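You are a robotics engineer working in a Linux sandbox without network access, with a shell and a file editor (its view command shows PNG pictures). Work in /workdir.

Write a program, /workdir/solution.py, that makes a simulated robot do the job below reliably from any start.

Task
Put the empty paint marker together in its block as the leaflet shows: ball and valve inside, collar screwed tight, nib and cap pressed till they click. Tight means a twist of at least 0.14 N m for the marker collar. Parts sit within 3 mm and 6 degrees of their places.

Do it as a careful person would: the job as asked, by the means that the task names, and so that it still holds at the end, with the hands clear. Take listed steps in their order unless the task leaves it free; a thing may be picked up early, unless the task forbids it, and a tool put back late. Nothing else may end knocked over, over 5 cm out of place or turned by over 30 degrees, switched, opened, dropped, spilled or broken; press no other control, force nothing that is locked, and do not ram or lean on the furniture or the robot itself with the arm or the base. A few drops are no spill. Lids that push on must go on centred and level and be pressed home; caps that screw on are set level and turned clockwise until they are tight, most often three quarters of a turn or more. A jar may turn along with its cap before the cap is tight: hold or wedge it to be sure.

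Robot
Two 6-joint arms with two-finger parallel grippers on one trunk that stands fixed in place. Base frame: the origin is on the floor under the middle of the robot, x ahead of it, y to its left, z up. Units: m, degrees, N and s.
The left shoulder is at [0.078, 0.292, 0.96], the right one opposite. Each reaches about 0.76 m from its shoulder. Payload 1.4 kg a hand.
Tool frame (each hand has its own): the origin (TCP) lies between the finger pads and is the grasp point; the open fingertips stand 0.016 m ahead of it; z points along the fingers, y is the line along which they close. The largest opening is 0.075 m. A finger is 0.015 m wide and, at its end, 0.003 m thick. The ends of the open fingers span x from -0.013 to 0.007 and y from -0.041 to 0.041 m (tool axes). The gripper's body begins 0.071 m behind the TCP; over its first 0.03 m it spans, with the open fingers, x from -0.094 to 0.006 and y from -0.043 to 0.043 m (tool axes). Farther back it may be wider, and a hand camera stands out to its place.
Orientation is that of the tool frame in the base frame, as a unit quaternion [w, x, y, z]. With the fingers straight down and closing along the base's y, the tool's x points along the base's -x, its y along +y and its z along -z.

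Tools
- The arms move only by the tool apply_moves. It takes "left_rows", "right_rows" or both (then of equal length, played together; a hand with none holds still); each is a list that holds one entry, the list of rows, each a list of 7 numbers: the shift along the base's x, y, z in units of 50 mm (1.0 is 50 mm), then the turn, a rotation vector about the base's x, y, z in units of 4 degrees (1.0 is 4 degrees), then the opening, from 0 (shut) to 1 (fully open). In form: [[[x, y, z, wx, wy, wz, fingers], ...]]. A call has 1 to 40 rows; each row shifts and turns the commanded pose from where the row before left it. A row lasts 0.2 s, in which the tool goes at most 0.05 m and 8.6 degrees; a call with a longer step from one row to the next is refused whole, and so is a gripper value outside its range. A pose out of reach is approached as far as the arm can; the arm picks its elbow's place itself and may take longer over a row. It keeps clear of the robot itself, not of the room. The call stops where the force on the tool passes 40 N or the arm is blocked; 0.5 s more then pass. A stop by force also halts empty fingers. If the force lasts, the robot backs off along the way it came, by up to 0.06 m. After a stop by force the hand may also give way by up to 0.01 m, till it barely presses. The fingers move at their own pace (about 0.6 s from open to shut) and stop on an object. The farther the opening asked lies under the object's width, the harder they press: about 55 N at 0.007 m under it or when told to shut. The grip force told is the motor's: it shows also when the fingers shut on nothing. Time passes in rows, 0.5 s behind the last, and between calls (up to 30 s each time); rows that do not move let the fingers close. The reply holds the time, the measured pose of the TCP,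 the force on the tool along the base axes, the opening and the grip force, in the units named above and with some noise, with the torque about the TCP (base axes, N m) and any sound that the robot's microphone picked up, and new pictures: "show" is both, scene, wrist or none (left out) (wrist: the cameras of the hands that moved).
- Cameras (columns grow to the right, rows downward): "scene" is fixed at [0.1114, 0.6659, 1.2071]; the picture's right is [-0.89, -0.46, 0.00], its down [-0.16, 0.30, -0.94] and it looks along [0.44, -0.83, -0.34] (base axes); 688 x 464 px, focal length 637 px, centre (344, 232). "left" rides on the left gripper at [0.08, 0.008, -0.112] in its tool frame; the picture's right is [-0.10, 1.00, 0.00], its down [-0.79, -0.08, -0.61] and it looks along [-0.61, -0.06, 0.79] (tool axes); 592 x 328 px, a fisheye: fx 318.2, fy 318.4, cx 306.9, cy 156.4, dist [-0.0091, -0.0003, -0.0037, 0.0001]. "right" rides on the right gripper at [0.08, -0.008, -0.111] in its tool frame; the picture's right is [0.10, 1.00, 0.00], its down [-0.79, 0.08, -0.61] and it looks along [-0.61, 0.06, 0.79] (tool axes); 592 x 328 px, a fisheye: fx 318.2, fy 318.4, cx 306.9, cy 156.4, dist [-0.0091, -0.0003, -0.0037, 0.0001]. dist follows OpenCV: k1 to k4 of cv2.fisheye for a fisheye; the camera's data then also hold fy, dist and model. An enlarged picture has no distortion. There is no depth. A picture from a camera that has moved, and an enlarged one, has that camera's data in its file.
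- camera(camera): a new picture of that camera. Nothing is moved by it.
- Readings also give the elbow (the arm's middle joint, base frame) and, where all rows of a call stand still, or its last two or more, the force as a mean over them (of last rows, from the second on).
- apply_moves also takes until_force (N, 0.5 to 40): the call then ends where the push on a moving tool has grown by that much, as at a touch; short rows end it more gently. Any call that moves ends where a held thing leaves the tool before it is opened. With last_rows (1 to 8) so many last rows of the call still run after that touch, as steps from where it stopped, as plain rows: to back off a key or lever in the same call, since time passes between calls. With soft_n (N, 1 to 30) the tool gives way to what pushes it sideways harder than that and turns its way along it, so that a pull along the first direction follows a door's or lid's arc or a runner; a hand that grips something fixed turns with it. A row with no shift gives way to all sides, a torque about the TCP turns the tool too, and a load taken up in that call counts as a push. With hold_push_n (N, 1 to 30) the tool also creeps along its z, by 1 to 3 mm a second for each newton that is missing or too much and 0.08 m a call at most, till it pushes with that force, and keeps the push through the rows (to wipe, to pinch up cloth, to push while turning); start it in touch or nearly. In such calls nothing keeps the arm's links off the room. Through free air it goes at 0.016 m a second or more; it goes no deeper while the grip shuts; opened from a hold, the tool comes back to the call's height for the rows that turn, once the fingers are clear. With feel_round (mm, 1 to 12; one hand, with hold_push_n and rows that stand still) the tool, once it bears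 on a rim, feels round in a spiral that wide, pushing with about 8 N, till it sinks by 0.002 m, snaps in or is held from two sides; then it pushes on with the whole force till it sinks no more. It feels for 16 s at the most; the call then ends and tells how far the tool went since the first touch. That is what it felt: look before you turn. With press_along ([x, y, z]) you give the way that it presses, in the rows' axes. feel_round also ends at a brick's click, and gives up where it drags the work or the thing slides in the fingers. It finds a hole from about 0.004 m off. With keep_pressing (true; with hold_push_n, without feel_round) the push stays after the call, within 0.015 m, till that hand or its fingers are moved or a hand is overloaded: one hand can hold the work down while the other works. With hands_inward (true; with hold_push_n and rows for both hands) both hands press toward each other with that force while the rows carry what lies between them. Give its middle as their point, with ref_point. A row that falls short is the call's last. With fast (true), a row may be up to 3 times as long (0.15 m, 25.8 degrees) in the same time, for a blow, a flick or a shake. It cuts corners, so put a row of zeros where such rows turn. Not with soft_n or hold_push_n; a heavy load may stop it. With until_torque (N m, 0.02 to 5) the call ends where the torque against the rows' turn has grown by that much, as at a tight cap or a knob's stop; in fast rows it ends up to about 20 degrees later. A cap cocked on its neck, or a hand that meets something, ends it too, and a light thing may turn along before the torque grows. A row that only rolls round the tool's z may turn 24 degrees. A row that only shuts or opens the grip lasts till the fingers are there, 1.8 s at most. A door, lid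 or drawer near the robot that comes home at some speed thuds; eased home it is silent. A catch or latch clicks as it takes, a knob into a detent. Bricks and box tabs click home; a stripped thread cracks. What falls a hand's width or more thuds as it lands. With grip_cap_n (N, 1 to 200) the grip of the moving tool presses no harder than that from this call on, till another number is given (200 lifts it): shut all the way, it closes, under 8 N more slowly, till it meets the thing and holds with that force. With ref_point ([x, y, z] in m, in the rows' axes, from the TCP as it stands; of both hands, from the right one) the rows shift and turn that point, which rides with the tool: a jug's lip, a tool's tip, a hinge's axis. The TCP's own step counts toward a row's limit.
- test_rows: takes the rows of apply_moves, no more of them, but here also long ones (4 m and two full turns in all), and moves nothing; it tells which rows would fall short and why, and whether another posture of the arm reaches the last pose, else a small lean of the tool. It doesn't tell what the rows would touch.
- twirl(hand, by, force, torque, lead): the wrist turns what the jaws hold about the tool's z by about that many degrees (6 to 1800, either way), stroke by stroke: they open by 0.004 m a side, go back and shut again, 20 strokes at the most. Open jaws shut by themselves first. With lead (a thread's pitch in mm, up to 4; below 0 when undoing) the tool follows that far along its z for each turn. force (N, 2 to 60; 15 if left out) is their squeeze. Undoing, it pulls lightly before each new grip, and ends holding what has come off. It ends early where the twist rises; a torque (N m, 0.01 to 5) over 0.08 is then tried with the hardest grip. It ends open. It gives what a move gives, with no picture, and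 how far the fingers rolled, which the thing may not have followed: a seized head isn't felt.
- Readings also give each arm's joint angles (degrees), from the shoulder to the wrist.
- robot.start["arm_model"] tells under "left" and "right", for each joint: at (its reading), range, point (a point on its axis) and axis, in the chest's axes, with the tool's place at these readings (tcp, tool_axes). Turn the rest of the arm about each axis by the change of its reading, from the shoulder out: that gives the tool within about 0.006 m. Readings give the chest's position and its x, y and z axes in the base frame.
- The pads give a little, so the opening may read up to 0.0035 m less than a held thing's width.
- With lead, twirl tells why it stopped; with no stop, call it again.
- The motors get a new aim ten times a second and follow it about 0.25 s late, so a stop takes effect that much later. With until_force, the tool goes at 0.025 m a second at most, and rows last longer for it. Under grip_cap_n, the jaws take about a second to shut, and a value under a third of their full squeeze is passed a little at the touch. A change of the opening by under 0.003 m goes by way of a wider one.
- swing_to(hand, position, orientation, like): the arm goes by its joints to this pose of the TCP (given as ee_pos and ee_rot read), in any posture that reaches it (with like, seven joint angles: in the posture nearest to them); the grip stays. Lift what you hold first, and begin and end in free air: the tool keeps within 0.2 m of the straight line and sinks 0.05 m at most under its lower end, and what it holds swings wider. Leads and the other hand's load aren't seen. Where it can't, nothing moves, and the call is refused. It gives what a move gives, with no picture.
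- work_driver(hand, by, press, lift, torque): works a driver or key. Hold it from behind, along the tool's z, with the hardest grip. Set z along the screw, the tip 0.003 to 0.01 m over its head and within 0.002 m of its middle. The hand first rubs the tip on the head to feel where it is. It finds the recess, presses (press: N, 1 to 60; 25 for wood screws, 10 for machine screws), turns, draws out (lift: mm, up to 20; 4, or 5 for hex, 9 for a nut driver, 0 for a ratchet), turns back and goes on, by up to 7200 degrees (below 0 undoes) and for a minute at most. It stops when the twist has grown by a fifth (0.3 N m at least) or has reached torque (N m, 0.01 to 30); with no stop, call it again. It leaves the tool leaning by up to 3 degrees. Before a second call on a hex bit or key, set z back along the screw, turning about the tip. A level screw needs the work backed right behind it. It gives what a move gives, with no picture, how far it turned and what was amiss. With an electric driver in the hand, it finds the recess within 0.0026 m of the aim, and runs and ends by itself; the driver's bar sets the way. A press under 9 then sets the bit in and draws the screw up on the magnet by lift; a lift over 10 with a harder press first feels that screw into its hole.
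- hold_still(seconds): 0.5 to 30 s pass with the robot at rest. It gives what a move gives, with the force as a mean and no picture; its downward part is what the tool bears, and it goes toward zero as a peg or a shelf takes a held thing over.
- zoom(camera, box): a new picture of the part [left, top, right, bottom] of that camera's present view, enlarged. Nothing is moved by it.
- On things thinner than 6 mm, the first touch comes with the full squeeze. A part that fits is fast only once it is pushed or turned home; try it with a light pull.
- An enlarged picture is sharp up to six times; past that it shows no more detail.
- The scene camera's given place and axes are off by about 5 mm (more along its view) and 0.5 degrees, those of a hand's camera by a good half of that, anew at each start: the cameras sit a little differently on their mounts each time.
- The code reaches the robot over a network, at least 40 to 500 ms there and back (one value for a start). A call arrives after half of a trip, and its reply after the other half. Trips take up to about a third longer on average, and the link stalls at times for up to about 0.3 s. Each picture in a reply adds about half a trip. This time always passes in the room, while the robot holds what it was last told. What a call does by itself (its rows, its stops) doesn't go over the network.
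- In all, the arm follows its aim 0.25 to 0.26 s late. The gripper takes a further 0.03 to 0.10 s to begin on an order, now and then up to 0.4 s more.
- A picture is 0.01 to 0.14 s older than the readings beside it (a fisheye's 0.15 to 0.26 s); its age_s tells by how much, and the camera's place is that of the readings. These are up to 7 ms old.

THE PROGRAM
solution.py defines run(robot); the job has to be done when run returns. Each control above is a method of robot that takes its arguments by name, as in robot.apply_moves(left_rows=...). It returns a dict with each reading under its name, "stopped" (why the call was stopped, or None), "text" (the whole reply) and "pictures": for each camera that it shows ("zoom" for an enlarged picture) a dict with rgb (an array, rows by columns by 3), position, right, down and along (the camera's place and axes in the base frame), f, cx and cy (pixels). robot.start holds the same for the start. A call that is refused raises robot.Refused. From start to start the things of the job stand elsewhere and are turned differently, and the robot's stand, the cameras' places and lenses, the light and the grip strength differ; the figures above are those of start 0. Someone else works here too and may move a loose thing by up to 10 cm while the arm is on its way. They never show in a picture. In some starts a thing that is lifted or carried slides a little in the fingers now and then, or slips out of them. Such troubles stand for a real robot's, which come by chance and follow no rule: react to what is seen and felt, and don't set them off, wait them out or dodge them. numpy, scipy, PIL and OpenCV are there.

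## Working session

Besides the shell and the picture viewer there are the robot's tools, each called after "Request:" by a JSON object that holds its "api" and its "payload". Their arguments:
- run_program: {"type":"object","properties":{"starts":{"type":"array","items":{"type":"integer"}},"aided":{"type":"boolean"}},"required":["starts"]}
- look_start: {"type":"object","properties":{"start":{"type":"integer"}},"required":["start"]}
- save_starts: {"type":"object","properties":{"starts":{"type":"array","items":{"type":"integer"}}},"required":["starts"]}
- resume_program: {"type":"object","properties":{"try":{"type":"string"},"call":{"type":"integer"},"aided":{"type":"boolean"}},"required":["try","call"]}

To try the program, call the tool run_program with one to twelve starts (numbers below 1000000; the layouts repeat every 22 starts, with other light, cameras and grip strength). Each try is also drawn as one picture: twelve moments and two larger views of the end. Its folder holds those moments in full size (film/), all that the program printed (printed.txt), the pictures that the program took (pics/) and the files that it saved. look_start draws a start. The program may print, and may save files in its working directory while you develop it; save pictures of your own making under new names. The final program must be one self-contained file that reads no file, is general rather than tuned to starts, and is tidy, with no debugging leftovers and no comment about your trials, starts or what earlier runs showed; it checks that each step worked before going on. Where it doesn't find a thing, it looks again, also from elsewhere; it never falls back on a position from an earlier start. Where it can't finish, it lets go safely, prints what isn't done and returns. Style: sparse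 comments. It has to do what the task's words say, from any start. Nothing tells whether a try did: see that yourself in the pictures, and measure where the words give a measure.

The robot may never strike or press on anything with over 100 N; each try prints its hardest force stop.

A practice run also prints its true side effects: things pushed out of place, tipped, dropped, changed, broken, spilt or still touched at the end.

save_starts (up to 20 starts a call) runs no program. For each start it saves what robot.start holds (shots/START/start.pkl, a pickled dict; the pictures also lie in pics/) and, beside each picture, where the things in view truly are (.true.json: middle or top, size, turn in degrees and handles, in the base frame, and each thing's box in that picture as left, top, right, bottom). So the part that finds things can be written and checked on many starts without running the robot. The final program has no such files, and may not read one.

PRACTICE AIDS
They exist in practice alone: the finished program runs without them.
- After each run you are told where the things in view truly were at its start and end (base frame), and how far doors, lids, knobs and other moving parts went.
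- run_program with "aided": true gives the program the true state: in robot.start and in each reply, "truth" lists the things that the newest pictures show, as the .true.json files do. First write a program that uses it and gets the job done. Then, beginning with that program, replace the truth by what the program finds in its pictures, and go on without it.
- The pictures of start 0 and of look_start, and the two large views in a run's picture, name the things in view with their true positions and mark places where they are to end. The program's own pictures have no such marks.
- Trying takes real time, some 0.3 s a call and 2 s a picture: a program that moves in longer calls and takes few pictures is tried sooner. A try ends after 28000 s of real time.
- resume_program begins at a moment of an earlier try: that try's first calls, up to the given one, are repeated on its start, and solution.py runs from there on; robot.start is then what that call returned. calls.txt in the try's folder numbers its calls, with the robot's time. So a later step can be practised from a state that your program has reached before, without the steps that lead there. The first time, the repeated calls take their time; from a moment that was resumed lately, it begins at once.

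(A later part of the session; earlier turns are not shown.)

Request:
{"api": "run_program", "payload": {"starts": [43,76,111,115,29,32,33,41,46,50,59,62], "aided": true}}

```text
start 43: the program ran to its end; ended at 59 s after 46 calls; force stops 0; side effects: none; picture: runs/041_start43/film.png
truly, at the start (base frame, m): mixing ball middle [0.419, 0.172, 0.763], turned 164.0 degrees; marker valve middle [0.513, -0.071, 0.775], turned -15.0 degrees; marker collar middle [0.628, 0.017, 0.753], turned 135.0 degrees; felt nib middle [0.436, -0.091, 0.757], turned 59.0 degrees; jumbo marker cap middle [0.422, -0.057, 0.753], turned 139.0 degrees; empty marker barrel middle [0.438, 0.071, 0.81], turned -45.0 degrees; marker filling board middle [0.438, 0.071, 0.767], turned -45.0 degrees; paint marker leaflet middle [0.634, 0.17, 0.873], turned -41.0 degrees
truly, at the end (base frame, m): mixing ball middle [0.419, 0.172, 0.763], turned 164.0 degrees; marker valve middle [0.513, -0.071, 0.775], turned -15.0 degrees; marker collar middle [0.628, 0.017, 0.753], turned 135.0 degrees; felt nib middle [0.436, -0.091, 0.757], turned 59.0 degrees; jumbo marker cap middle [0.422, -0.057, 0.753], turned 139.0 degrees; empty marker barrel middle [0.438, 0.071, 0.81], turned -45.0 degrees; paint marker leaflet middle [0.634, 0.17, 0.873], turned -41.0 degrees; marker filling board middle [0.438, 0.071, 0.767], turned -45.0 degrees

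start 76: the program ran to its end; ended at 59 s after 46 calls; force stops 0; side effects: none; picture: runs/041_start76/film.png
truly, at the start (base frame, m): mixing ball middle [0.421, -0.17, 0.763], turned 100.0 degrees; marker valve middle [0.494, 0.076, 0.775], turned 129.0 degrees; marker collar middle [0.534, -0.056, 0.78], turned 4.0 degrees; felt nib middle [0.336, -0.062, 0.757], turned -104.0 degrees; jumbo marker cap middle [0.435, -0.018, 0.782], turned 160.0 degrees; empty marker barrel middle [0.424, -0.085, 0.81], turned -135.0 degrees; marker filling board middle [0.424, -0.085, 0.767], turned -135.0 degrees; paint marker leaflet middle [0.561, -0.322, 0.873], turned -124.0 degrees
truly, at the end (base frame, m): mixing ball middle [0.421, -0.17, 0.763], turned 100.0 degrees; marker valve middle [0.494, 0.076, 0.775], turned 129.0 degrees; marker collar middle [0.534, -0.056, 0.78], turned 4.0 degrees; felt nib middle [0.336, -0.062, 0.757], turned -104.0 degrees; jumbo marker cap middle [0.435, -0.018, 0.782], turned 160.0 degrees; empty marker barrel middle [0.424, -0.085, 0.81], turned -135.0 degrees; marker filling board middle [0.424, -0.085, 0.767], turned -135.0 degrees; paint marker leaflet middle [0.561, -0.322, 0.873], turned -124.0 degrees

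start 111: the program ran to its end; ended at 68 s after 46 calls; force stops 0; side effects: none; picture: runs/041_start111/film.png
truly, at the start (base frame, m): marker valve middle [0.554, -0.002, 0.775], turned -96.0 degrees; marker collar middle [0.489, -0.114, 0.78], turned 100.0 degrees; felt nib middle [0.529, 0.082, 0.775], turned -86.0 degrees; jumbo marker cap middle [0.453, 0.168, 0.782], turned 101.0 degrees
truly, at the end (base frame, m): mixing ball middle [0.541, -0.152, 0.763], turned -167.0 degrees; marker valve middle [0.554, -0.002, 0.775], turned -96.0 degrees; marker collar middle [0.489, -0.114, 0.78], turned 100.0 degrees; felt nib middle [0.529, 0.082, 0.775], turned -86.0 degrees; jumbo marker cap middle [0.453, 0.168, 0.782], turned 101.0 degrees; empty marker barrel middle [0.51, 0.04, 0.81], turned -90.0 degrees; marker filling board middle [0.51, 0.04, 0.767], turned -90.0 degrees

start 115: the program ran to its end; ended at 62 s after 46 calls; force stops 0; side effects: none; picture: runs/041_start115/film.png
truly, at the start (base frame, m): mixing ball middle [0.366, -0.187, 0.763], turned -40.0 degrees; marker valve middle [0.34, -0.057, 0.757], turned -34.0 degrees; marker collar middle [0.496, -0.177, 0.753], turned 29.0 degrees; felt nib middle [0.407, 0.024, 0.745], turned -135.0 degrees; jumbo marker cap middle [0.623, -0.032, 0.753], turned -138.0 degrees; empty marker barrel middle [0.424, -0.085, 0.81], turned -135.0 degrees; marker filling board middle [0.424, -0.085, 0.767], turned -135.0 degrees; paint marker leaflet middle [0.664, -0.201, 0.873], turned -130.0 degrees
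truly, at the end (base frame, m): mixing ball middle [0.366, -0.187, 0.763], turned -40.0 degrees; marker valve middle [0.34, -0.057, 0.757], turned -34.0 degrees; marker collar middle [0.496, -0.177, 0.753], turned 29.0 degrees; felt nib middle [0.407, 0.024, 0.745], turned -135.0 degrees; jumbo marker cap middle [0.623, -0.032, 0.753], turned -138.0 degrees; empty marker barrel middle [0.424, -0.085, 0.81], turned -135.0 degrees; marker filling board middle [0.424, -0.085, 0.767], turned -135.0 degrees; paint marker leaflet middle [0.664, -0.201, 0.873], turned -130.0 degrees

start 29: the program ran to its end; ended at 56 s after 46 calls; force stops 0; side effects: none; picture: runs/041_start29/film.png
truly, at the start (base frame, m): marker valve middle [0.53, 0.067, 0.775], turned 54.0 degrees; marker collar middle [0.515, -0.253, 0.78], turned -168.0 degrees; felt nib middle [0.471, -0.091, 0.757], turned -169.0 degrees; jumbo marker cap middle [0.514, -0.189, 0.782], turned 21.0 degrees
truly, at the end (base frame, m): mixing ball middle [0.613, 0.117, 0.763], turned -166.0 degrees; marker valve middle [0.53, 0.067, 0.775], turned 54.0 degrees; marker collar middle [0.515, -0.253, 0.78], turned -168.0 degrees; felt nib middle [0.471, -0.091, 0.757], turned -169.0 degrees; jumbo marker cap middle [0.514, -0.189, 0.782], turned 21.0 degrees; empty marker barrel middle [0.56, -0.06, 0.81], turned -90.0 degrees; marker filling board middle [0.56, -0.06, 0.767], turned -90.0 degrees

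start 32: the program ran to its end; ended at 53 s after 46 calls; force stops 0; side effects: none; picture: runs/041_start32/film.png
truly, at the start (base frame, m): mixing ball middle [0.421, -0.17, 0.763], turned 100.0 degrees; marker valve middle [0.494, 0.076, 0.775], turned 129.0 degrees; marker collar middle [0.534, -0.056, 0.78], turned 4.0 degrees; felt nib middle [0.336, -0.062, 0.757], turned -104.0 degrees; jumbo marker cap middle [0.435, -0.018, 0.782], turned 160.0 degrees; empty marker barrel middle [0.424, -0.085, 0.81], turned -135.0 degrees; marker filling board middle [0.424, -0.085, 0.767], turned -135.0 degrees; paint marker leaflet middle [0.561, -0.322, 0.873], turned -124.0 degrees
truly, at the end (base frame, m): mixing ball middle [0.421, -0.17, 0.763], turned 100.0 degrees; marker valve middle [0.494, 0.076, 0.775], turned 129.0 degrees; marker collar middle [0.534, -0.056, 0.78], turned 4.0 degrees; felt nib middle [0.336, -0.062, 0.757], turned -104.0 degrees; jumbo marker cap middle [0.435, -0.018, 0.782], turned 160.0 degrees; empty marker barrel middle [0.424, -0.085, 0.81], turned -135.0 degrees; marker filling board middle [0.424, -0.085, 0.767], turned -135.0 degrees; paint marker leaflet middle [0.561, -0.322, 0.873], turned -124.0 degrees

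start 33: the program ran to its end; ended at 53 s after 46 calls; force stops 0; side effects: none; picture: runs/041_start33/film.png
truly, at the start (base frame, m): mixing ball middle [0.565, 0.003, 0.763], turned -163.0 degrees; marker valve middle [0.574, 0.288, 0.775], turned -111.0 degrees; marker collar middle [0.497, 0.137, 0.78], turned -102.0 degrees; felt nib middle [0.418, 0.189, 0.757], turned -74.0 degrees; jumbo marker cap middle [0.398, 0.128, 0.753], turned 91.0 degrees; empty marker barrel middle [0.51, 0.09, 0.81], turned -90.0 degrees; marker filling board middle [0.51, 0.09, 0.767], turned -90.0 degrees
truly, at the end (base frame, m): mixing ball middle [0.565, 0.003, 0.763], turned -163.0 degrees; marker valve middle [0.574, 0.288, 0.775], turned -111.0 degrees; marker collar middle [0.497, 0.137, 0.78], turned -102.0 degrees; felt nib middle [0.418, 0.189, 0.757], turned -74.0 degrees; jumbo marker cap middle [0.398, 0.128, 0.753], turned 91.0 degrees; empty marker barrel middle [0.51, 0.09, 0.81], turned -90.0 degrees; marker filling board middle [0.51, 0.09, 0.767], turned -90.0 degrees

start 41: the program ran to its end; ended at 54 s after 46 calls; force stops 0; side effects: none; picture: runs/041_start41/film.png
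truly, at the start (base frame, m): mixing ball middle [0.565, 0.225, 0.763], turned 59.0 degrees; marker valve middle [0.434, 0.211, 0.757], turned 126.0 degrees; marker collar middle [0.564, 0.018, 0.78], turned 152.0 degrees; felt nib middle [0.513, 0.096, 0.775], turned -123.0 degrees; jumbo marker cap middle [0.487, 0.211, 0.782], turned 154.0 degrees; empty marker barrel middle [0.51, 0.04, 0.81], turned -90.0 degrees; marker filling board middle [0.51, 0.04, 0.767], turned -90.0 degrees
truly, at the end (base frame, m): mixing ball middle [0.565, 0.225, 0.763], turned 59.0 degrees; marker valve middle [0.434, 0.211, 0.757], turned 126.0 degrees; marker collar middle [0.564, 0.018, 0.78], turned 152.0 degrees; felt nib middle [0.513, 0.096, 0.775], turned -123.0 degrees; jumbo marker cap middle [0.487, 0.211, 0.782], turned 154.0 degrees; empty marker barrel middle [0.51, 0.04, 0.81], turned -90.0 degrees; marker filling board middle [0.51, 0.04, 0.767], turned -90.0 degrees

start 46: the program ran to its end; ended at 55 s after 46 calls; force stops 0; side effects: none; picture: runs/041_start46/film.png
truly, at the start (base frame, m): mixing ball middle [0.52, -0.199, 0.763], turned -63.0 degrees; marker valve middle [0.546, 0.131, 0.775], turned -43.0 degrees; marker collar middle [0.674, -0.161, 0.753], turned -87.0 degrees; felt nib middle [0.475, 0.096, 0.757], turned -178.0 degrees; jumbo marker cap middle [0.503, 0.179, 0.782], turned -72.0 degrees
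truly, at the end (base frame, m): mixing ball middle [0.52, -0.199, 0.763], turned -63.0 degrees; marker valve middle [0.546, 0.131, 0.775], turned -43.0 degrees; marker collar middle [0.674, -0.161, 0.753], turned -87.0 degrees; felt nib middle [0.475, 0.096, 0.757], turned -178.0 degrees; jumbo marker cap middle [0.503, 0.179, 0.782], turned -72.0 degrees; empty marker barrel middle [0.56, -0.01, 0.81], turned -90.0 degrees; marker filling board middle [0.56, -0.01, 0.767], turned -90.0 degrees

start 50: the program ran to its end; ended at 55 s after 46 calls; force stops 0; side effects: none; picture: runs/041_start50/film.png
truly, at the start (base frame, m): mixing ball middle [0.445, 0.005, 0.763], turned 29.0 degrees; marker valve middle [0.456, -0.054, 0.757], turned -157.0 degrees; marker collar middle [0.544, -0.069, 0.78], turned 20.0 degrees; felt nib middle [0.37, 0.016, 0.757], turned -53.0 degrees; jumbo marker cap middle [0.363, 0.067, 0.782], turned 52.0 degrees; empty marker barrel middle [0.438, 0.071, 0.81], turned -45.0 degrees; marker filling board middle [0.438, 0.071, 0.767], turned -45.0 degrees; paint marker leaflet middle [0.523, 0.307, 0.873], turned -34.0 degrees
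truly, at the end (base frame, m): mixing ball middle [0.445, 0.005, 0.763], turned 29.0 degrees; marker valve middle [0.456, -0.054, 0.757], turned -157.0 degrees; marker collar middle [0.544, -0.069, 0.78], turned 20.0 degrees; felt nib middle [0.37, 0.016, 0.757], turned -53.0 degrees; jumbo marker cap middle [0.363, 0.067, 0.782], turned 52.0 degrees; paint marker leaflet middle [0.523, 0.307, 0.873], turned -34.0 degrees; empty marker barrel middle [0.438, 0.071, 0.81], turned -45.0 degrees; marker filling board middle [0.438, 0.071, 0.767], turned -45.0 degrees

start 59: the program ran to its end; ended at 55 s after 46 calls; force stops 0; side effects: none; picture: runs/041_start59/film.png
truly, at the start (base frame, m): mixing ball middle [0.547, 0.092, 0.763], turned -6.0 degrees; marker valve middle [0.579, 0.135, 0.775], turned -46.0 degrees; marker collar middle [0.459, -0.088, 0.753], turned 89.0 degrees; felt nib middle [0.465, 0.001, 0.757], turned -19.0 degrees; jumbo marker cap middle [0.524, -0.301, 0.753], turned -173.0 degrees; empty marker barrel middle [0.56, -0.06, 0.81], turned -90.0 degrees; marker filling board middle [0.56, -0.06, 0.767], turned -90.0 degrees
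truly, at the end (base frame, m): mixing ball middle [0.547, 0.092, 0.763], turned -6.0 degrees; marker valve middle [0.579, 0.135, 0.775], turned -46.0 degrees; marker collar middle [0.459, -0.088, 0.753], turned 89.0 degrees; felt nib middle [0.465, 0.001, 0.757], turned -19.0 degrees; jumbo marker cap middle [0.524, -0.301, 0.753], turned -173.0 degrees; empty marker barrel middle [0.56, -0.06, 0.81], turned -90.0 degrees; marker filling board middle [0.56, -0.06, 0.767], turned -90.0 degrees

start 62: the program ran to its end; ended at 68 s after 46 calls; force stops 0; side effects: none; picture: runs/041_start62/film.png
truly, at the start (base frame, m): mixing ball middle [0.481, 0.088, 0.763], turned -103.0 degrees; marker valve middle [0.53, -0.023, 0.775], turned 133.0 degrees; marker collar middle [0.458, 0.164, 0.762], turned -120.0 degrees; felt nib middle [0.442, -0.078, 0.757], turned -100.0 degrees; jumbo marker cap middle [0.452, -0.012, 0.782], turned -15.0 degrees
truly, at the end (base frame, m): mixing ball middle [0.481, 0.088, 0.763], turned -103.0 degrees; marker valve middle [0.53, -0.023, 0.775], turned 133.0 degrees; marker collar middle [0.458, 0.164, 0.762], turned -120.0 degrees; felt nib middle [0.442, -0.078, 0.757], turned -100.0 degrees; jumbo marker cap middle [0.452, -0.012, 0.782], turned -15.0 degrees; paint marker leaflet middle [0.616, 0.28, 0.873], turned -41.0 degrees; empty marker barrel middle [0.438, 0.071, 0.81], turned -45.0 degrees; marker filling board middle [0.438, 0.071, 0.767], turned -45.0 degrees
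```

```bash
cd /workdir && ls dev runs | head -150 && wc -l dev/{kin,vis,shapes,find,parts,arm,bench,survey,plan,job,dbg,e15,main}.py
```

```text
dev:
C5.pkl
a1.py
a2.py
a3.py
a4.py
a5.py
a6.py
a7.py
arm.py
b1.py
b2.py
b3.py
b4.py
b5.py
b6.py
b7.py
bench.py
build.sh
dbg.py
dv.py
e1.py
e10.py
e11.py
e12.py
e13.py
e14.py
e15.py
e16.py
e2.py
e3.py
e4.py
e5.py
e6.py
e7.py
e8.py
e9.py
ed.py
find.py
home.py
job.py
kin.py
low.py
m1.png
m2.png
main.py
mont.py
mounts.pkl
par.sh
parts.py
plan.py
poses.pkl
poses2.pkl
sent.py
shapes.py
show.py
sum.sh
survey.py
t1.py
t10.py
t11.py
t12.py
t13.py
t14.py
t15.py
t16.py
t17.py
t18.py
t19.py
t2.py
t20.py
t21.py
t3.py
t4.py
t5.py
t6.py
t7.py
t8.py
t9.py
vis.py

runs:
003_start5
004_start0
005_start0
006_start0
007_start0
007_start13
007_start5
008_start0
008_start12
008_start17
008_start9
009_start0
010_start0
011_start0
012_start0
013_start0
014_start0
015_start0
016_start1
016_start10
017_start1
018_start1
019_start1
020_start1
021_start1
022_start1
023_start1
024_start0
024_start1
024_start10
024_start2
024_start3
024_start4
024_start5
024_start6
024_start7
024_start8
024_start9
025_start11
025_start12
025_start13
025_start14
025_start15
025_start16
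025_start17
025_start18
025_start19
025_start20
025_start21
026_start21
026_start24
026_start25
026_start26
026_start27
026_start30
026_start31
026_start33
026_start34
026_start35
026_start37
026_start38
027_start0
027_start10
027_start16
027_start5
028_start16
029_start16
030_start1
   133 dev/kin.py
   220 dev/vis.py
    84 dev/shapes.py
    96 dev/find.py
   191 dev/parts.py
   254 dev/arm.py
   283 dev/bench.py
   149 dev/survey.py
   221 dev/plan.py
   470 dev/job.py
    60 dev/dbg.py
    22 dev/e15.py
    10 dev/main.py
  2193 total
```

```bash
cd /workdir && cat dev/kin.py dev/arm.py
```

```text
import collections
import contextlib
import functools
import itertools
import math

import cv2
import numpy as np
from scipy.spatial import ConvexHull
from scipy.spatial.distance import cdist
from scipy.spatial.transform import Rotation

UP = np.array([0.0, 0.0, 1.0])
DEG = math.pi / 180
MM = 0.001
FULL = 0.075


def unit(v):
    v = np.asarray(v, float)
    return v / (np.linalg.norm(v, axis=-1, keepdims=True) + 1e-12)


def rot(v):
    return cv2.Rodrigues(np.asarray(v, float))[0]


def rotvec(R):
    return Rotation.from_matrix(R).as_rotvec()


def frame(R=None, p=(0, 0, 0)):
    T = np.eye(4)
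    if R is not None:
        T[:3, :3] = R
    T[:3, 3] = p
    return T


def inv(T):
    return frame(T[:3, :3].T, -T[:3, :3].T @ T[:3, 3])


def apply(T, pts):
    return np.asarray(pts, float) @ T[:3, :3].T + T[:3, 3]


def gap(A, B):
    """Shift and turn that lead from pose A to pose B."""
    return np.r_[B[:3, 3] - A[:3, 3], rotvec(B[:3, :3] @ A[:3, :3].T)]


def nudge(T, d):
    return frame(rot(d[3:]) @ T[:3, :3], T[:3, 3] + d[:3])


def shifted(T, d):
    return frame(None, d) @ T


class Kinematics:
    JOINTS = [0, 1, 3, 4, 5, 6]

    def __init__(self, model, chest):
        j = self.JOINTS
        self.at = np.radians(model['at'])[j]
        self.low, self.high = np.radians(model['range'])[j].T
        self.point = np.array(model['point'])[j] + chest
        self.axis = unit(np.array(model['axis'])[j])
        u, _, vt = np.linalg.svd(np.array(model['tool_axes']).T)
        self.tool = frame(u @ vt, np.array(model['tcp']) + chest)
        p = self.point
        self.sense = np.sign(self.axis[0, 2])
        self.offset = np.linalg.norm((p[1] - p[0])[:2])
        self.upper, self.fore = np.linalg.norm(p[2] - p[1]), np.linalg.norm(p[3] - p[2])
        self.bend = math.acos((p[3] - p[2])[2] / self.fore) - self.at[1] - self.at[2]
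        wrist = p[5] + self.axis[5] * ((p[4] - p[5]) @ self.axis[5])
        self.link = np.linalg.norm(wrist - p[3])
        self.wrist = apply(inv(self.tool), wrist)

    def links(self, q):
        T, out = np.eye(4), []
        for a, p, d in zip(self.axis, self.point, q - self.at):
            R = rot(a * d)
            T = T @ frame(R, p - R @ p)
            out.append(T)
        return np.array(out)

    def fk(self, q):
        return self.links(q)[-1] @ self.tool

    def chain(self, q):
        L = self.links(q)
        axes = np.einsum('nij,nj->ni', L[:, :3, :3], self.axis)
        points = np.einsum('nij,nj->ni', L[:, :3, :3], self.point) + L[:, :3, 3]
        return L[-1] @ self.tool, axes, points

    def jacobian(self, q):
        T, axes, points = self.chain(q)
        return T, np.vstack([np.cross(axes, T[:3, 3] - points).T, axes.T])

    def rough_ik(self, T):
        """The elbow-up posture that comes nearest to a pose, whatever the joints' ranges."""
        w = apply(T, self.wrist)
        dx, dy = (w - self.point[0])[:2]
        yaw = math.atan2(dy, dx)
        R = rot(-yaw * UP) @ T[:3, :3]
        side = math.asin(np.clip(R[1, 2], -1, 1))
        pitch = math.atan2(R[0, 2], R[2, 2]) % (2 * math.pi)
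        roll = math.atan2(R[1, 0], R[1, 1])
        r = math.hypot(dx, dy) - self.offset - self.link * math.sin(pitch)
        h = w[2] - self.point[1, 2] - self.link * math.cos(pitch)
        c = (r * r + h * h - self.upper ** 2 - self.fore ** 2) / (2 * self.upper * self.fore)
        c = min(max(c, -0.995), 0.995)
        elbow = math.acos(c)
        q1 = math.atan2(r, h) - math.atan2(self.fore * math.sin(elbow), self.upper + self.fore * c)
        q2 = elbow - self.bend
        s = self.sense
        return np.array([s * yaw, q1, q2, pitch - q1 - q2, math.pi / 2 - s * side, s * roll])


def read_pose(reply, hand):
    w, x, y, z = reply[hand + '_ee_rot']
    return frame(Rotation.from_quat([x, y, z, w]).as_matrix(), reply[hand + '_ee_pos'])


def read_joints(kin, reply, hand):
    """Joint angles, sharpened by the finer reading of the tool's pose."""
    q = np.radians(reply[hand + '_joint angles'])[kin.JOINTS]
    T, J = kin.jacobian(q)
    w = np.r_[[1 / 0.00012] * 3, [1 / (0.05 * DEG)] * 3]
    A = J * w[:, None]
    return q + np.linalg.solve(A.T @ A + np.eye(6) / (0.032 * DEG) ** 2, A.T @ (w * gap(T, read_pose(reply, hand))))


# ---------------------------------------------------------------- one arm

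class Trouble(Exception):
    """A step did not work out."""


def camera_pose(picture):
    u, _, vt = np.linalg.svd(np.array([picture['right'], picture['down'], picture['along']]).T)
    return frame(u @ vt, picture['position'])


@functools.lru_cache(maxsize=None)
def hand_spheres(opening, eye):
    """Spheres (x, y, z, r) that cover the hand; its opening and its camera's y are in mm."""
    z, heel, thick = np.array(FINGER, float)[::-1].T
    rows = []
    for h in (16, 12, 8, 3, -3, -9, -17, -26, -36, -44, -51, -66):
        back, t = np.interp(h, z, heel), np.interp(h, z, thick)
        for x in np.linspace(6, back, int((6 - back) / (4 if h > 0 else 9)) + 1):
            rows += [(x, side * (opening / 2 + y), h, 0) for side in (-1, 1) for y in (0, t)]
    rows += [(x, y, -78, 12) for x in (-84, -64, -44, -24, -4) for y in (-34, -12, 12, 34)]
    rows += [(x, y, -62, 7) for x in range(-90, 1, 15) for y in (-36, 36)]
    rows += [(-44, 0, h, 33) for h in (-105, -130, -155, -180)] + [(-82, y, -100, 16) for y in (-8, 8)]
    return np.array(rows + [(x, eye * x / 80, -122, 10) for x in range(-5, 70, 14)] + [(87, eye, -122, 17)]) * MM


class Arm:
    """Moves one arm past its joints' friction and keeps a model of where its hand truly is."""

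    UNITS, GRAIN = np.repeat([[50 * MM, 4 * DEG], [0.1 * MM, 0.01 * DEG]], 3, 1)
    PLAY = np.array([[0.38, 1.2, 0.8, 0.95, 0.7, 0.65], [0.38, 1.55, 1.3, 1.0, 0.7, 0.7]]) * DEG
    STIFFNESS = np.array([80.0, 80.0, 80.0, 10.0, 10.0, 10.0])
    SCATTER = np.array([0.07, 0.12, 0.14, 0.09, 0.06, 0.06]) * DEG
    BIAS = np.r_[np.array([1.5, 1.0, 1.0, 2.5, 2.0, 2.5]) * DEG, [0.0012] * 3, [0.3 * DEG] * 3, [0.012] * 3,
                 0.02, 0.02, 0.05, 0.05]

    def __init__(self, robot, name):
        start = robot.start
        self.robot, self.name = robot, name
        self.kin = Kinematics(start['arm_model'][name], np.round(start['chest position'], 3))
        self.eye = 8 if name == 'left' else -8
        self.heard, self.shunned, self.in_step = '', [], True
        self.read(start)
        self.command, self.aim = self.kin.fk(self.q), self.q
        self.jaw = self.opening
        self.play, self.kick = self.PLAY.copy(), np.tile([2.4, 1.6, 1.5, 1.5, 1.6, 1.65], (2, 1))
        self.mount = inv(self.command) @ camera_pose(start['pictures'][name])
        self.bias, self.doubt = np.zeros(len(self.BIAS)), np.diag(self.BIAS ** 2)
        self.checked_at = self.q
        self.load = self.exit = self.mate = None

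    def read(self, reply):
        self.q = read_joints(self.kin, reply, self.name)
        self.opening, self.squeeze = reply[self.name + '_opening'], reply[self.name + '_finger_force']
        self.force = np.array(reply.get(self.name + '_mean force', reply[self.name + '_force']))
        self.torque = np.array(reply[self.name + '_torque'])
        self.reply = reply

    def pose(self, q=None, bias=None):
        q, b = self.q if q is None else q, self.bias if bias is None else bias
        sag = np.r_[0, b[15:], 0] * (self.kin.jacobian(q)[1][2] + [0, 0.42, 0.28, 0.06, 0, 0])
        return frame(None, b[12:15]) @ self.kin.fk(q + b[:6] + sag) @ nudge(np.eye(4), b[6:12])

    def rough_joints(self, T):
        b = self.bias
        return self.kin.rough_ik(frame(None, -b[12:15]) @ T @ inv(nudge(np.eye(4), b[6:12]))) - b[:6]

    def reach(self, T, margin):
        """Rough joint readings for a true pose, or None if it is out of reach."""
        q = self.rough_joints(T)
        return q if self.slack(q) > margin else None

    def joints(self, T):
        goal = T
        for _ in range(4):
            goal = nudge(goal, gap(self.pose(self.rough_joints(goal)), T))
        return np.clip(self.rough_joints(goal), self.kin.low + DEG, self.kin.high - DEG)

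    def slack(self, q):
        """How far a posture is from the joints' ends, a straight elbow, a folded wrist and the robot itself."""
        kin = self.kin
        slack = min((q - kin.low).min(), (kin.high - q).min(), (q[2] + kin.bend - 8 * DEG) / 3,
                    (math.pi / 2 - abs(q[4] - math.pi / 2)) / 3)
        return min(slack, self.body_room(q) * DEG / 0.002) if slack > 0 and q[2] > 95 * DEG else slack

    def body_room(self, q):
        """How far the hand is from the space that the robot keeps free round its upper arm and its shelf."""
        T, _, (_, shoulder, elbow, *_) = self.kin.chain(q)
        hand, bone, shelf = hand_spheres(42, self.eye), elbow - shoulder, STAND.pieces[0]
        at = apply(T, hand[:, :3])
        nearest = shoulder + np.clip((at - shoulder) @ bone / (bone @ bone), 0, 1)[:, None] * bone
        return min(np.linalg.norm(at - nearest, axis=1).min() - 0.075,
                   (np.linalg.norm(at - np.clip(at, shelf.min(0), shelf.max(0)), axis=1) - hand[:, 3]).min() - 0.011)

    def spheres(self, q, opening, load=None, pose=None):
        T, _, p = self.kin.chain(q + self.bias[:6])
        wrist = apply(T, self.kin.wrist)
        links = np.vstack([np.linspace(p[1], p[2], 5)[1:], np.linspace(p[2], p[3], 6)[1:],
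                           wrist + 0.06 * unit(p[4] - wrist)]) + self.bias[12:15]
        T = frame(None, self.bias[12:15]) @ T @ nudge(np.eye(4), self.bias[6:12]) if pose is None else pose
        hand = hand_spheres(round(opening / MM), self.eye)
        if load:
            hand = np.vstack([hand, np.pad(apply(load[1], load[0].shape.points[::2]), ((0, 0), (0, 1)))])
        return np.vstack([np.c_[links, np.full(len(links), 0.047)], np.c_[apply(T, hand[:, :3]), hand[:, 3]]])

    def camera_model(self):
        """The camera's pose, how it depends on the biases, and its covariance."""
        C = self.pose() @ self.mount
        H = np.stack([gap(C, self.pose(None, self.bias + d) @ self.mount) / 1e-4
                      for d in np.eye(len(self.bias)) * 1e-4], 1)
        drift = min(np.linalg.norm(self.q - self.checked_at), 0.7)
        self.doubt[:6, :6] += np.eye(6) * drift * (0.06 * DEG) ** 2
        self.checked_at = self.q
        J = H[:, :6]
        return C, H, H @ self.doubt @ H.T + J @ J.T * (0.04 * DEG) ** 2 + np.diag([1e-8] * 6)

    def correct(self, H, S, shift, info):
        gain = self.doubt @ H.T @ np.linalg.inv(S)
        self.bias = self.bias + gain @ shift
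        self.doubt = self.doubt - gain @ (S - np.linalg.inv(np.linalg.inv(S) + info)) @ gain.T

    def send(self, aims, **options):
        """Plays joint aims, one to a row."""
        rows = []
        for q in aims:
            T = self.kin.fk(np.clip(q, self.kin.low + 0.3 * DEG, self.kin.high - 0.3 * DEG))
            d = gap(self.command, T)
            n = int(max(np.linalg.norm(d[:3]) / 0.045, np.linalg.norm(d[3:]) / (8 * DEG))) + 1
            step = np.round(d / n / self.GRAIN) * self.GRAIN
            rows += [[*(step / self.UNITS).tolist(), float(np.clip(self.jaw / FULL, 0, 1))]] * n
            self.command = nudge(self.command, n * step)
        self.aim = aims[-1]
        for i in range(0, len(rows), 40):
            reply = self.robot.apply_moves(**{self.name + '_rows': [rows[i:i + 40]]}, **options)
            self.read(reply)
            self.mate.read(reply)
            self.heard += str(reply.get('heard', ''))
            trace('sent', self, reply)
            if reply['stopped'] or 'out of reach' in reply['text']:
                self.shunned.append(aims[-1])
                for arm in (self, self.mate):
                    arm.command, arm.aim, arm.in_step = arm.kin.fk(arm.q), arm.q, False
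                    arm.resync()
                raise Trouble(f'the {self.name} arm fell short: {reply["stopped"] or "out of reach"}')

    def resync(self):
        """Rows count from the commanded pose, which a stop resets. This gives it a known value again."""
        x, y, z, w = Rotation.from_matrix(self.command[:3, :3]).as_quat().tolist()
        with contextlib.suppress(self.robot.Refused):
            self.read(self.robot.swing_to(hand=self.name, position=self.command[:3, 3].tolist(), orientation=[w, x, y, z],
                                          like=self.reply[self.name + '_joint angles']))
            self.in_step = not self.reply['stopped']

    def lead(self, way):
        """How far each joint's aim has to run ahead of it to move it that way, or to leave it at rest."""
        ahead, behind = self.play
        return (ahead - behind + np.sign(way) * (ahead + behind)) / 2

    def follow(self, path, rest=True, free=True):
        """Runs along joint waypoints, leading each joint by its dead band, which is learnt from moves in free air."""
        start, aims, way = self.q, [], np.zeros(6)
        for before, q in zip([start] + path, path):
            way = np.where(np.abs(q - before) > 0.02 * DEG, np.sign(q - before), way)
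            aims.append(q + self.lead(way))
        self.send(aims + aims[-1:] * 2 + [path[-1] + self.lead(0)] * rest)
        if not self.in_step:
            self.resync()
        elif rest and free:
            short = np.clip((path[-1] - self.q) * way, -0.6 * DEG, 0.6 * DEG)
            for j in np.flatnonzero((path[-1] - start) * way > 0.5 * DEG):
                self.play[int(way[j] < 0), j] += 0.35 * short[j]
            self.play = np.clip(self.play, 0.4 * self.PLAY, 1.6 * self.PLAY)

    def effort(self, q, point):
        """The offsets of the joints' aims that press down on a point with one newton."""
        J = self.kin.jacobian(q + self.bias[:6])[1]
        return J.T @ np.r_[-UP, np.cross(UP, point - self.pose(q)[:3, 3])] / self.STIFFNESS

    def tap(self, dq):
        """Shifts joints by less than their dead band, with one short pulse."""
        start, rest, side = self.q, self.lead(0), (np.int8(dq < 0), np.arange(6))
        self.send([start + rest + (self.lead(dq) - rest) * self.kick[side] + 1.3 * dq, start + rest])
        share = np.clip((self.q - start) / (dq + 1e-9), 0, 2.5)
        self.kick[side] = np.clip(self.kick[side] + (dq != 0) * 0.13 * (1 - share), 0.9, 3.0)

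    def glide(self, T, pace=0.008, **manner):
        """Moves straight to a true pose, at that many metres a row."""
        start = self.pose()
        d = gap(start, T)
        n = int(max(np.linalg.norm(d[:3]) / pace, np.linalg.norm(d[3:]) / (pace * 8))) + 1
        self.sweep([nudge(start, d * t) for t in np.linspace(0, 1, n + 1)[1:]], **manner)

    def sweep(self, poses, **manner):
        self.follow([self.joints(T) for T in poses], **manner)

    def nod(self, rise):
        """Raises or lowers the hand by the shoulder alone, which keeps it from straying sideways."""
        self.follow([self.q + rise / self.kin.jacobian(self.q)[1][2, 1] * np.eye(6)[1]], free=rise > 0)

    def settle(self, T, point, across, height, done=lambda: False):
        """Brings a point of the hand to its place, each time with as few joints as will do."""
        weight = 1 / np.array([across, across, height] + [1.5 * DEG] * 3)
        tip, lowest = frame(None, point), 0.003
        if self.reach(T, 0.0) is None:
            raise Trouble(f'the {self.name} arm cannot reach its goal')
        for attempt in range(24):
            now = self.pose()
            error = gap(now @ tip, T @ tip)
            # A hand that never gets lower rests on something.
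            lowest = np.clip(-error[2], 0, lowest)
            error[2] += lowest * (attempt > 4)
            error *= weight
            size = max(np.linalg.norm(error[:2]), abs(error[2]), np.linalg.norm(error[3:]))
            if size < max(1, attempt / 8) or done():
                trace('settled', self, attempt, error / weight)
                return
            J = self.kin.jacobian(self.q + self.bias[:6])[1]
            J[:3] += np.cross(J[3:].T, now[:3, :3] @ tip[:3, 3]).T
            J *= weight[:, None]
            options = []
            for used in itertools.product((0.0, 1.0), repeat=6):
                A = J * used
                dq = np.linalg.solve(A.T @ A + np.eye(6) / (5 * DEG) ** 2, A.T @ error)
                cost = ((A @ dq - error) ** 2).sum() + ((A * self.SCATTER) ** 2).sum() + dq @ dq / (5 * DEG) ** 2
                options.append((cost, used, dq))
            dq = min(options[1:])[2]
            if np.abs(dq).max() < 0.7 * DEG and abs(dq[0]) < 0.15 * DEG:
                self.tap(dq)
            else:
                self.follow([self.q + dq])
        trace('settled', self, attempt, error / weight)
        self.shunned.append(self.q)
        self.in_step = False
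        raise Trouble(f'the {self.name} hand does not get to its place')

    def grip(self, opening, force=None):
        self.jaw = opening
        self.send([self.aim] * 2, **({} if force is None else {'grip_cap_n': force}))

    def relax(self, opening):
        """Takes the strain out of the joints, then opens the fingers."""
        self.send([self.q + self.lead(0)])
        self.grip(opening, 200)

    def withdraw(self):
        """Lets go and leaves a tight spot by the way that was noted on going in."""
        self.load = None
        if self.exit:
            opening, shift = self.exit
            self.relax(opening)
            self.glide(shifted(self.pose(), shift), 0.006)
            self.exit = None
```

```bash
cd /workdir && cat dev/survey.py
```

```text
# ---------------------------------------------------------------- getting to know the bench

class Scout:
    # Rounds of viewpoints: x and y on the board, distance, pitch, turn from straight ahead.
    STATIONS = (((-0.12, 0, 0.34, 28, -25), (0.12, 0, 0.34, 28, 25), (0, 0, 0.27, 58, 30), (0, 0, 0.27, 52, -30)),
                ((-0.16, -0.05, 0.32, 25, 20), (0.16, -0.05, 0.32, 25, -20), (0.1, 0.05, 0.27, 45, 0), (-0.1, 0.05, 0.27, 45, 0)),
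                ((-0.2, 0, 0.4, 40, 0), (0, -0.14, 0.38, 18, 0), (0.2, 0, 0.4, 40, 0), (0, 0.06, 0.28, 20, 0)))

    def __init__(self, bench):
        self.bench, self.rounds, self.misses, self.usual = bench, 0, [], None

    def overviews(self):
        bench = self.bench
        yield None, bench.overview()
        bench.park(*bench.arms)
        yield None, bench.overview()
        for arm, side in itertools.product(bench.arms, (-1, 1)):
            yield arm, bench.picture(arm, side=side)

    def find_furniture(self):
        bench = self.bench
        bench.board = bench.leaflet = None
        bench.places = {}
        for eye, view in self.overviews():
            seen, support = locate_board(view, np.arange(0.68, 0.85, 0.02))
            if support < 0.62:
                continue
            if bench.board is None:
                bench.set_board(seen)
            view.pose = bench.board @ inv(seen) @ view.pose
            leaflet, support = locate_leaflet(view, bench.table, bench.bodies())
            if support > 0.6:
                bench.leaflet = leaflet
                return
        raise Trouble('the board and its leaflet were not found')

    def track(self):
        """Follows the board and the leaflet if they have slid a little. Tells how well they fit the scene camera's picture."""
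        bench, found = self.bench, []
        for shape, T in ((BOARD, bench.board), (LEAFLET, bench.leaflet)):
            view = bench.picture(None, apply(T, shape.pieces[0].mean(0)), 0.25)
            seen, fit = refine([view], shape, T, [0.004, 0.004, 1e-5, 1e-5, 1e-5, 0.02], (0.015, 0.003), bench.bodies())
            found.append((seen if mean_support(fit) > 0.55 else T, mean_support(fit)))
        (board, bench.leaflet), supports = zip(*found)
        trace('note', 'track', gap(bench.board, board) * 1000, supports)
        bench.set_board(board)
        return np.array(supports)

    def panorama(self, eye):
        bench = self.bench
        view = bench.picture(eye, *([] if eye else [bench.board[:3, 3], 0.25]))
        if not (bench.register(eye, view) or bench.anchor(eye, view)):
            return []
        halves = [bench.picture(eye, side=side) if eye else bench.picture(None, apply(bench.board, (0.14 * side, 0, 0)), 0.2)
                  for side in (-1, 1)]
        for half in halves:
            half.pose = view.pose
        return halves

    def tour(self, arm):
        bench, views = self.bench, []
        bench.park(arm.mate)
        for x, y, distance, pitch, turn in self.STATIONS[self.rounds % len(self.STATIONS)]:
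            target = apply(bench.board, (x, y, 0))
            azimuth = bearing(target - arm.kin.point[0]) + turn * DEG
            if bench.go_look(arm, target, distance, pitch * DEG, azimuth, without=[BOARD, BARREL, *PARTS]):
                views += self.panorama(arm)
        return views

    def prepare(self):
        bench, views, self.usual = self.bench, [], None
        self.find_furniture()
        for arm in bench.arms:
            bench.park(arm.mate)
            for pitch, turn in ((35, 0), (20, 30), (45, -30)):
                bench.go_look(arm, bench.board[:3, 3], 0.42, pitch * DEG, bearing(bench.board[:3, 3] - arm.kin.point[0]) + turn * DEG)
                if bench.find_fingers(arm) and bench.anchor(arm, bench.picture(arm)):
                    break
            else:
                raise Trouble(f'the {arm.name} hand could not be placed by its camera')
            views += self.tour(arm)
        self.take_stock(views)
        self.usual = self.track()

    def take_stock(self, views):
        bench = self.bench
        bench.park(*bench.arms)
        views = views + self.panorama(None)
        bench.places = {}
        bench.leaflet = refine(views, LEAFLET, bench.leaflet, [0.01, 0.01, 0.001, 0.003, 0.003, 0.03], (0.012, 0.003), bench.bodies(), 14.0)[0]
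        bench.places = detect(views, bench.board, bench.bodies(), [p for p in PARTS if p not in bench.fitted], self.misses)
        self.rounds += 1

    def search(self):
        self.take_stock([view for arm in self.bench.arms for view in self.tour(arm)])

    def review(self):
        """Searches anew if the scene camera misses anything in its place."""
        bench = self.bench
        if self.usual is None:
            return self.prepare()
        bench.park(*bench.arms)
        if (self.track() < 0.6 * self.usual).any():
            return self.prepare()
        for part, T in bench.places.items():
            view = bench.picture(None, apply(T, part.middle))
            if view.sees(apply(T, part.shape.points), bench.bodies([part])).mean() > 0.7:
                support = rest_fit([view], part, T, bench.bodies(), (0.006, 0.002, 0.001))[1]
                trace('note', 'review', part.name, support)
                if support < 0.35:
                    return self.search()

    def inspect(self, part):
        """Looks at a part closely from two sides and, if it lies, along its length. Tells whether it is there."""
        bench, views = self.bench, []
        T = bench.places[part]
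        arm = min(bench.arms, key=lambda a: math.dist(a.kin.point[0], T[:3, 3]))
        bench.park(arm.mate)
        radial = bearing(T[:3, 3] - arm.kin.point[0])

        def close_look(pitch, turn):
            middle = apply(T, part.middle)
            if bench.go_look(arm, middle, 0.2, pitch * DEG, radial + turn, without=[part]):
                bench.look(arm)
                views.append(bench.look(arm, middle, 0.048))
                views[-1].tints = tints(views[-1], bench.board, bench.bodies([BOARD, *bench.places]))
            return sightings(views, bench.board, bench.bodies([part]), part, apply(inv(bench.board), middle))

        close_look(20, -0.6)
        found = close_look(45, 0.6)
        if found and abs(found[0].pose[2, 2]) < 0.9:
            T = found[0].pose
            found = close_look(58, wrap(bearing(T[:3, 2]) - radial, math.pi))
        trace('note', 'inspect', part.name, len(views), [np.r_[s.score, s.support, s.pose[2, 2]] for s in found[:3]])
        if found and found[0].support > 0.52 and found[0].score > 0.85:
            bench.places[part] = found[0].pose
            return True
        self.misses.append((part, apply(T, part.middle)))
        return False

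    def locate(self, part):
        for searches in itertools.count():
            if part in self.bench.places and self.inspect(part):
                return self.bench.places[part]
            if searches == 2:
                raise Trouble(f'the {part.name} was not found')
            self.search()
```

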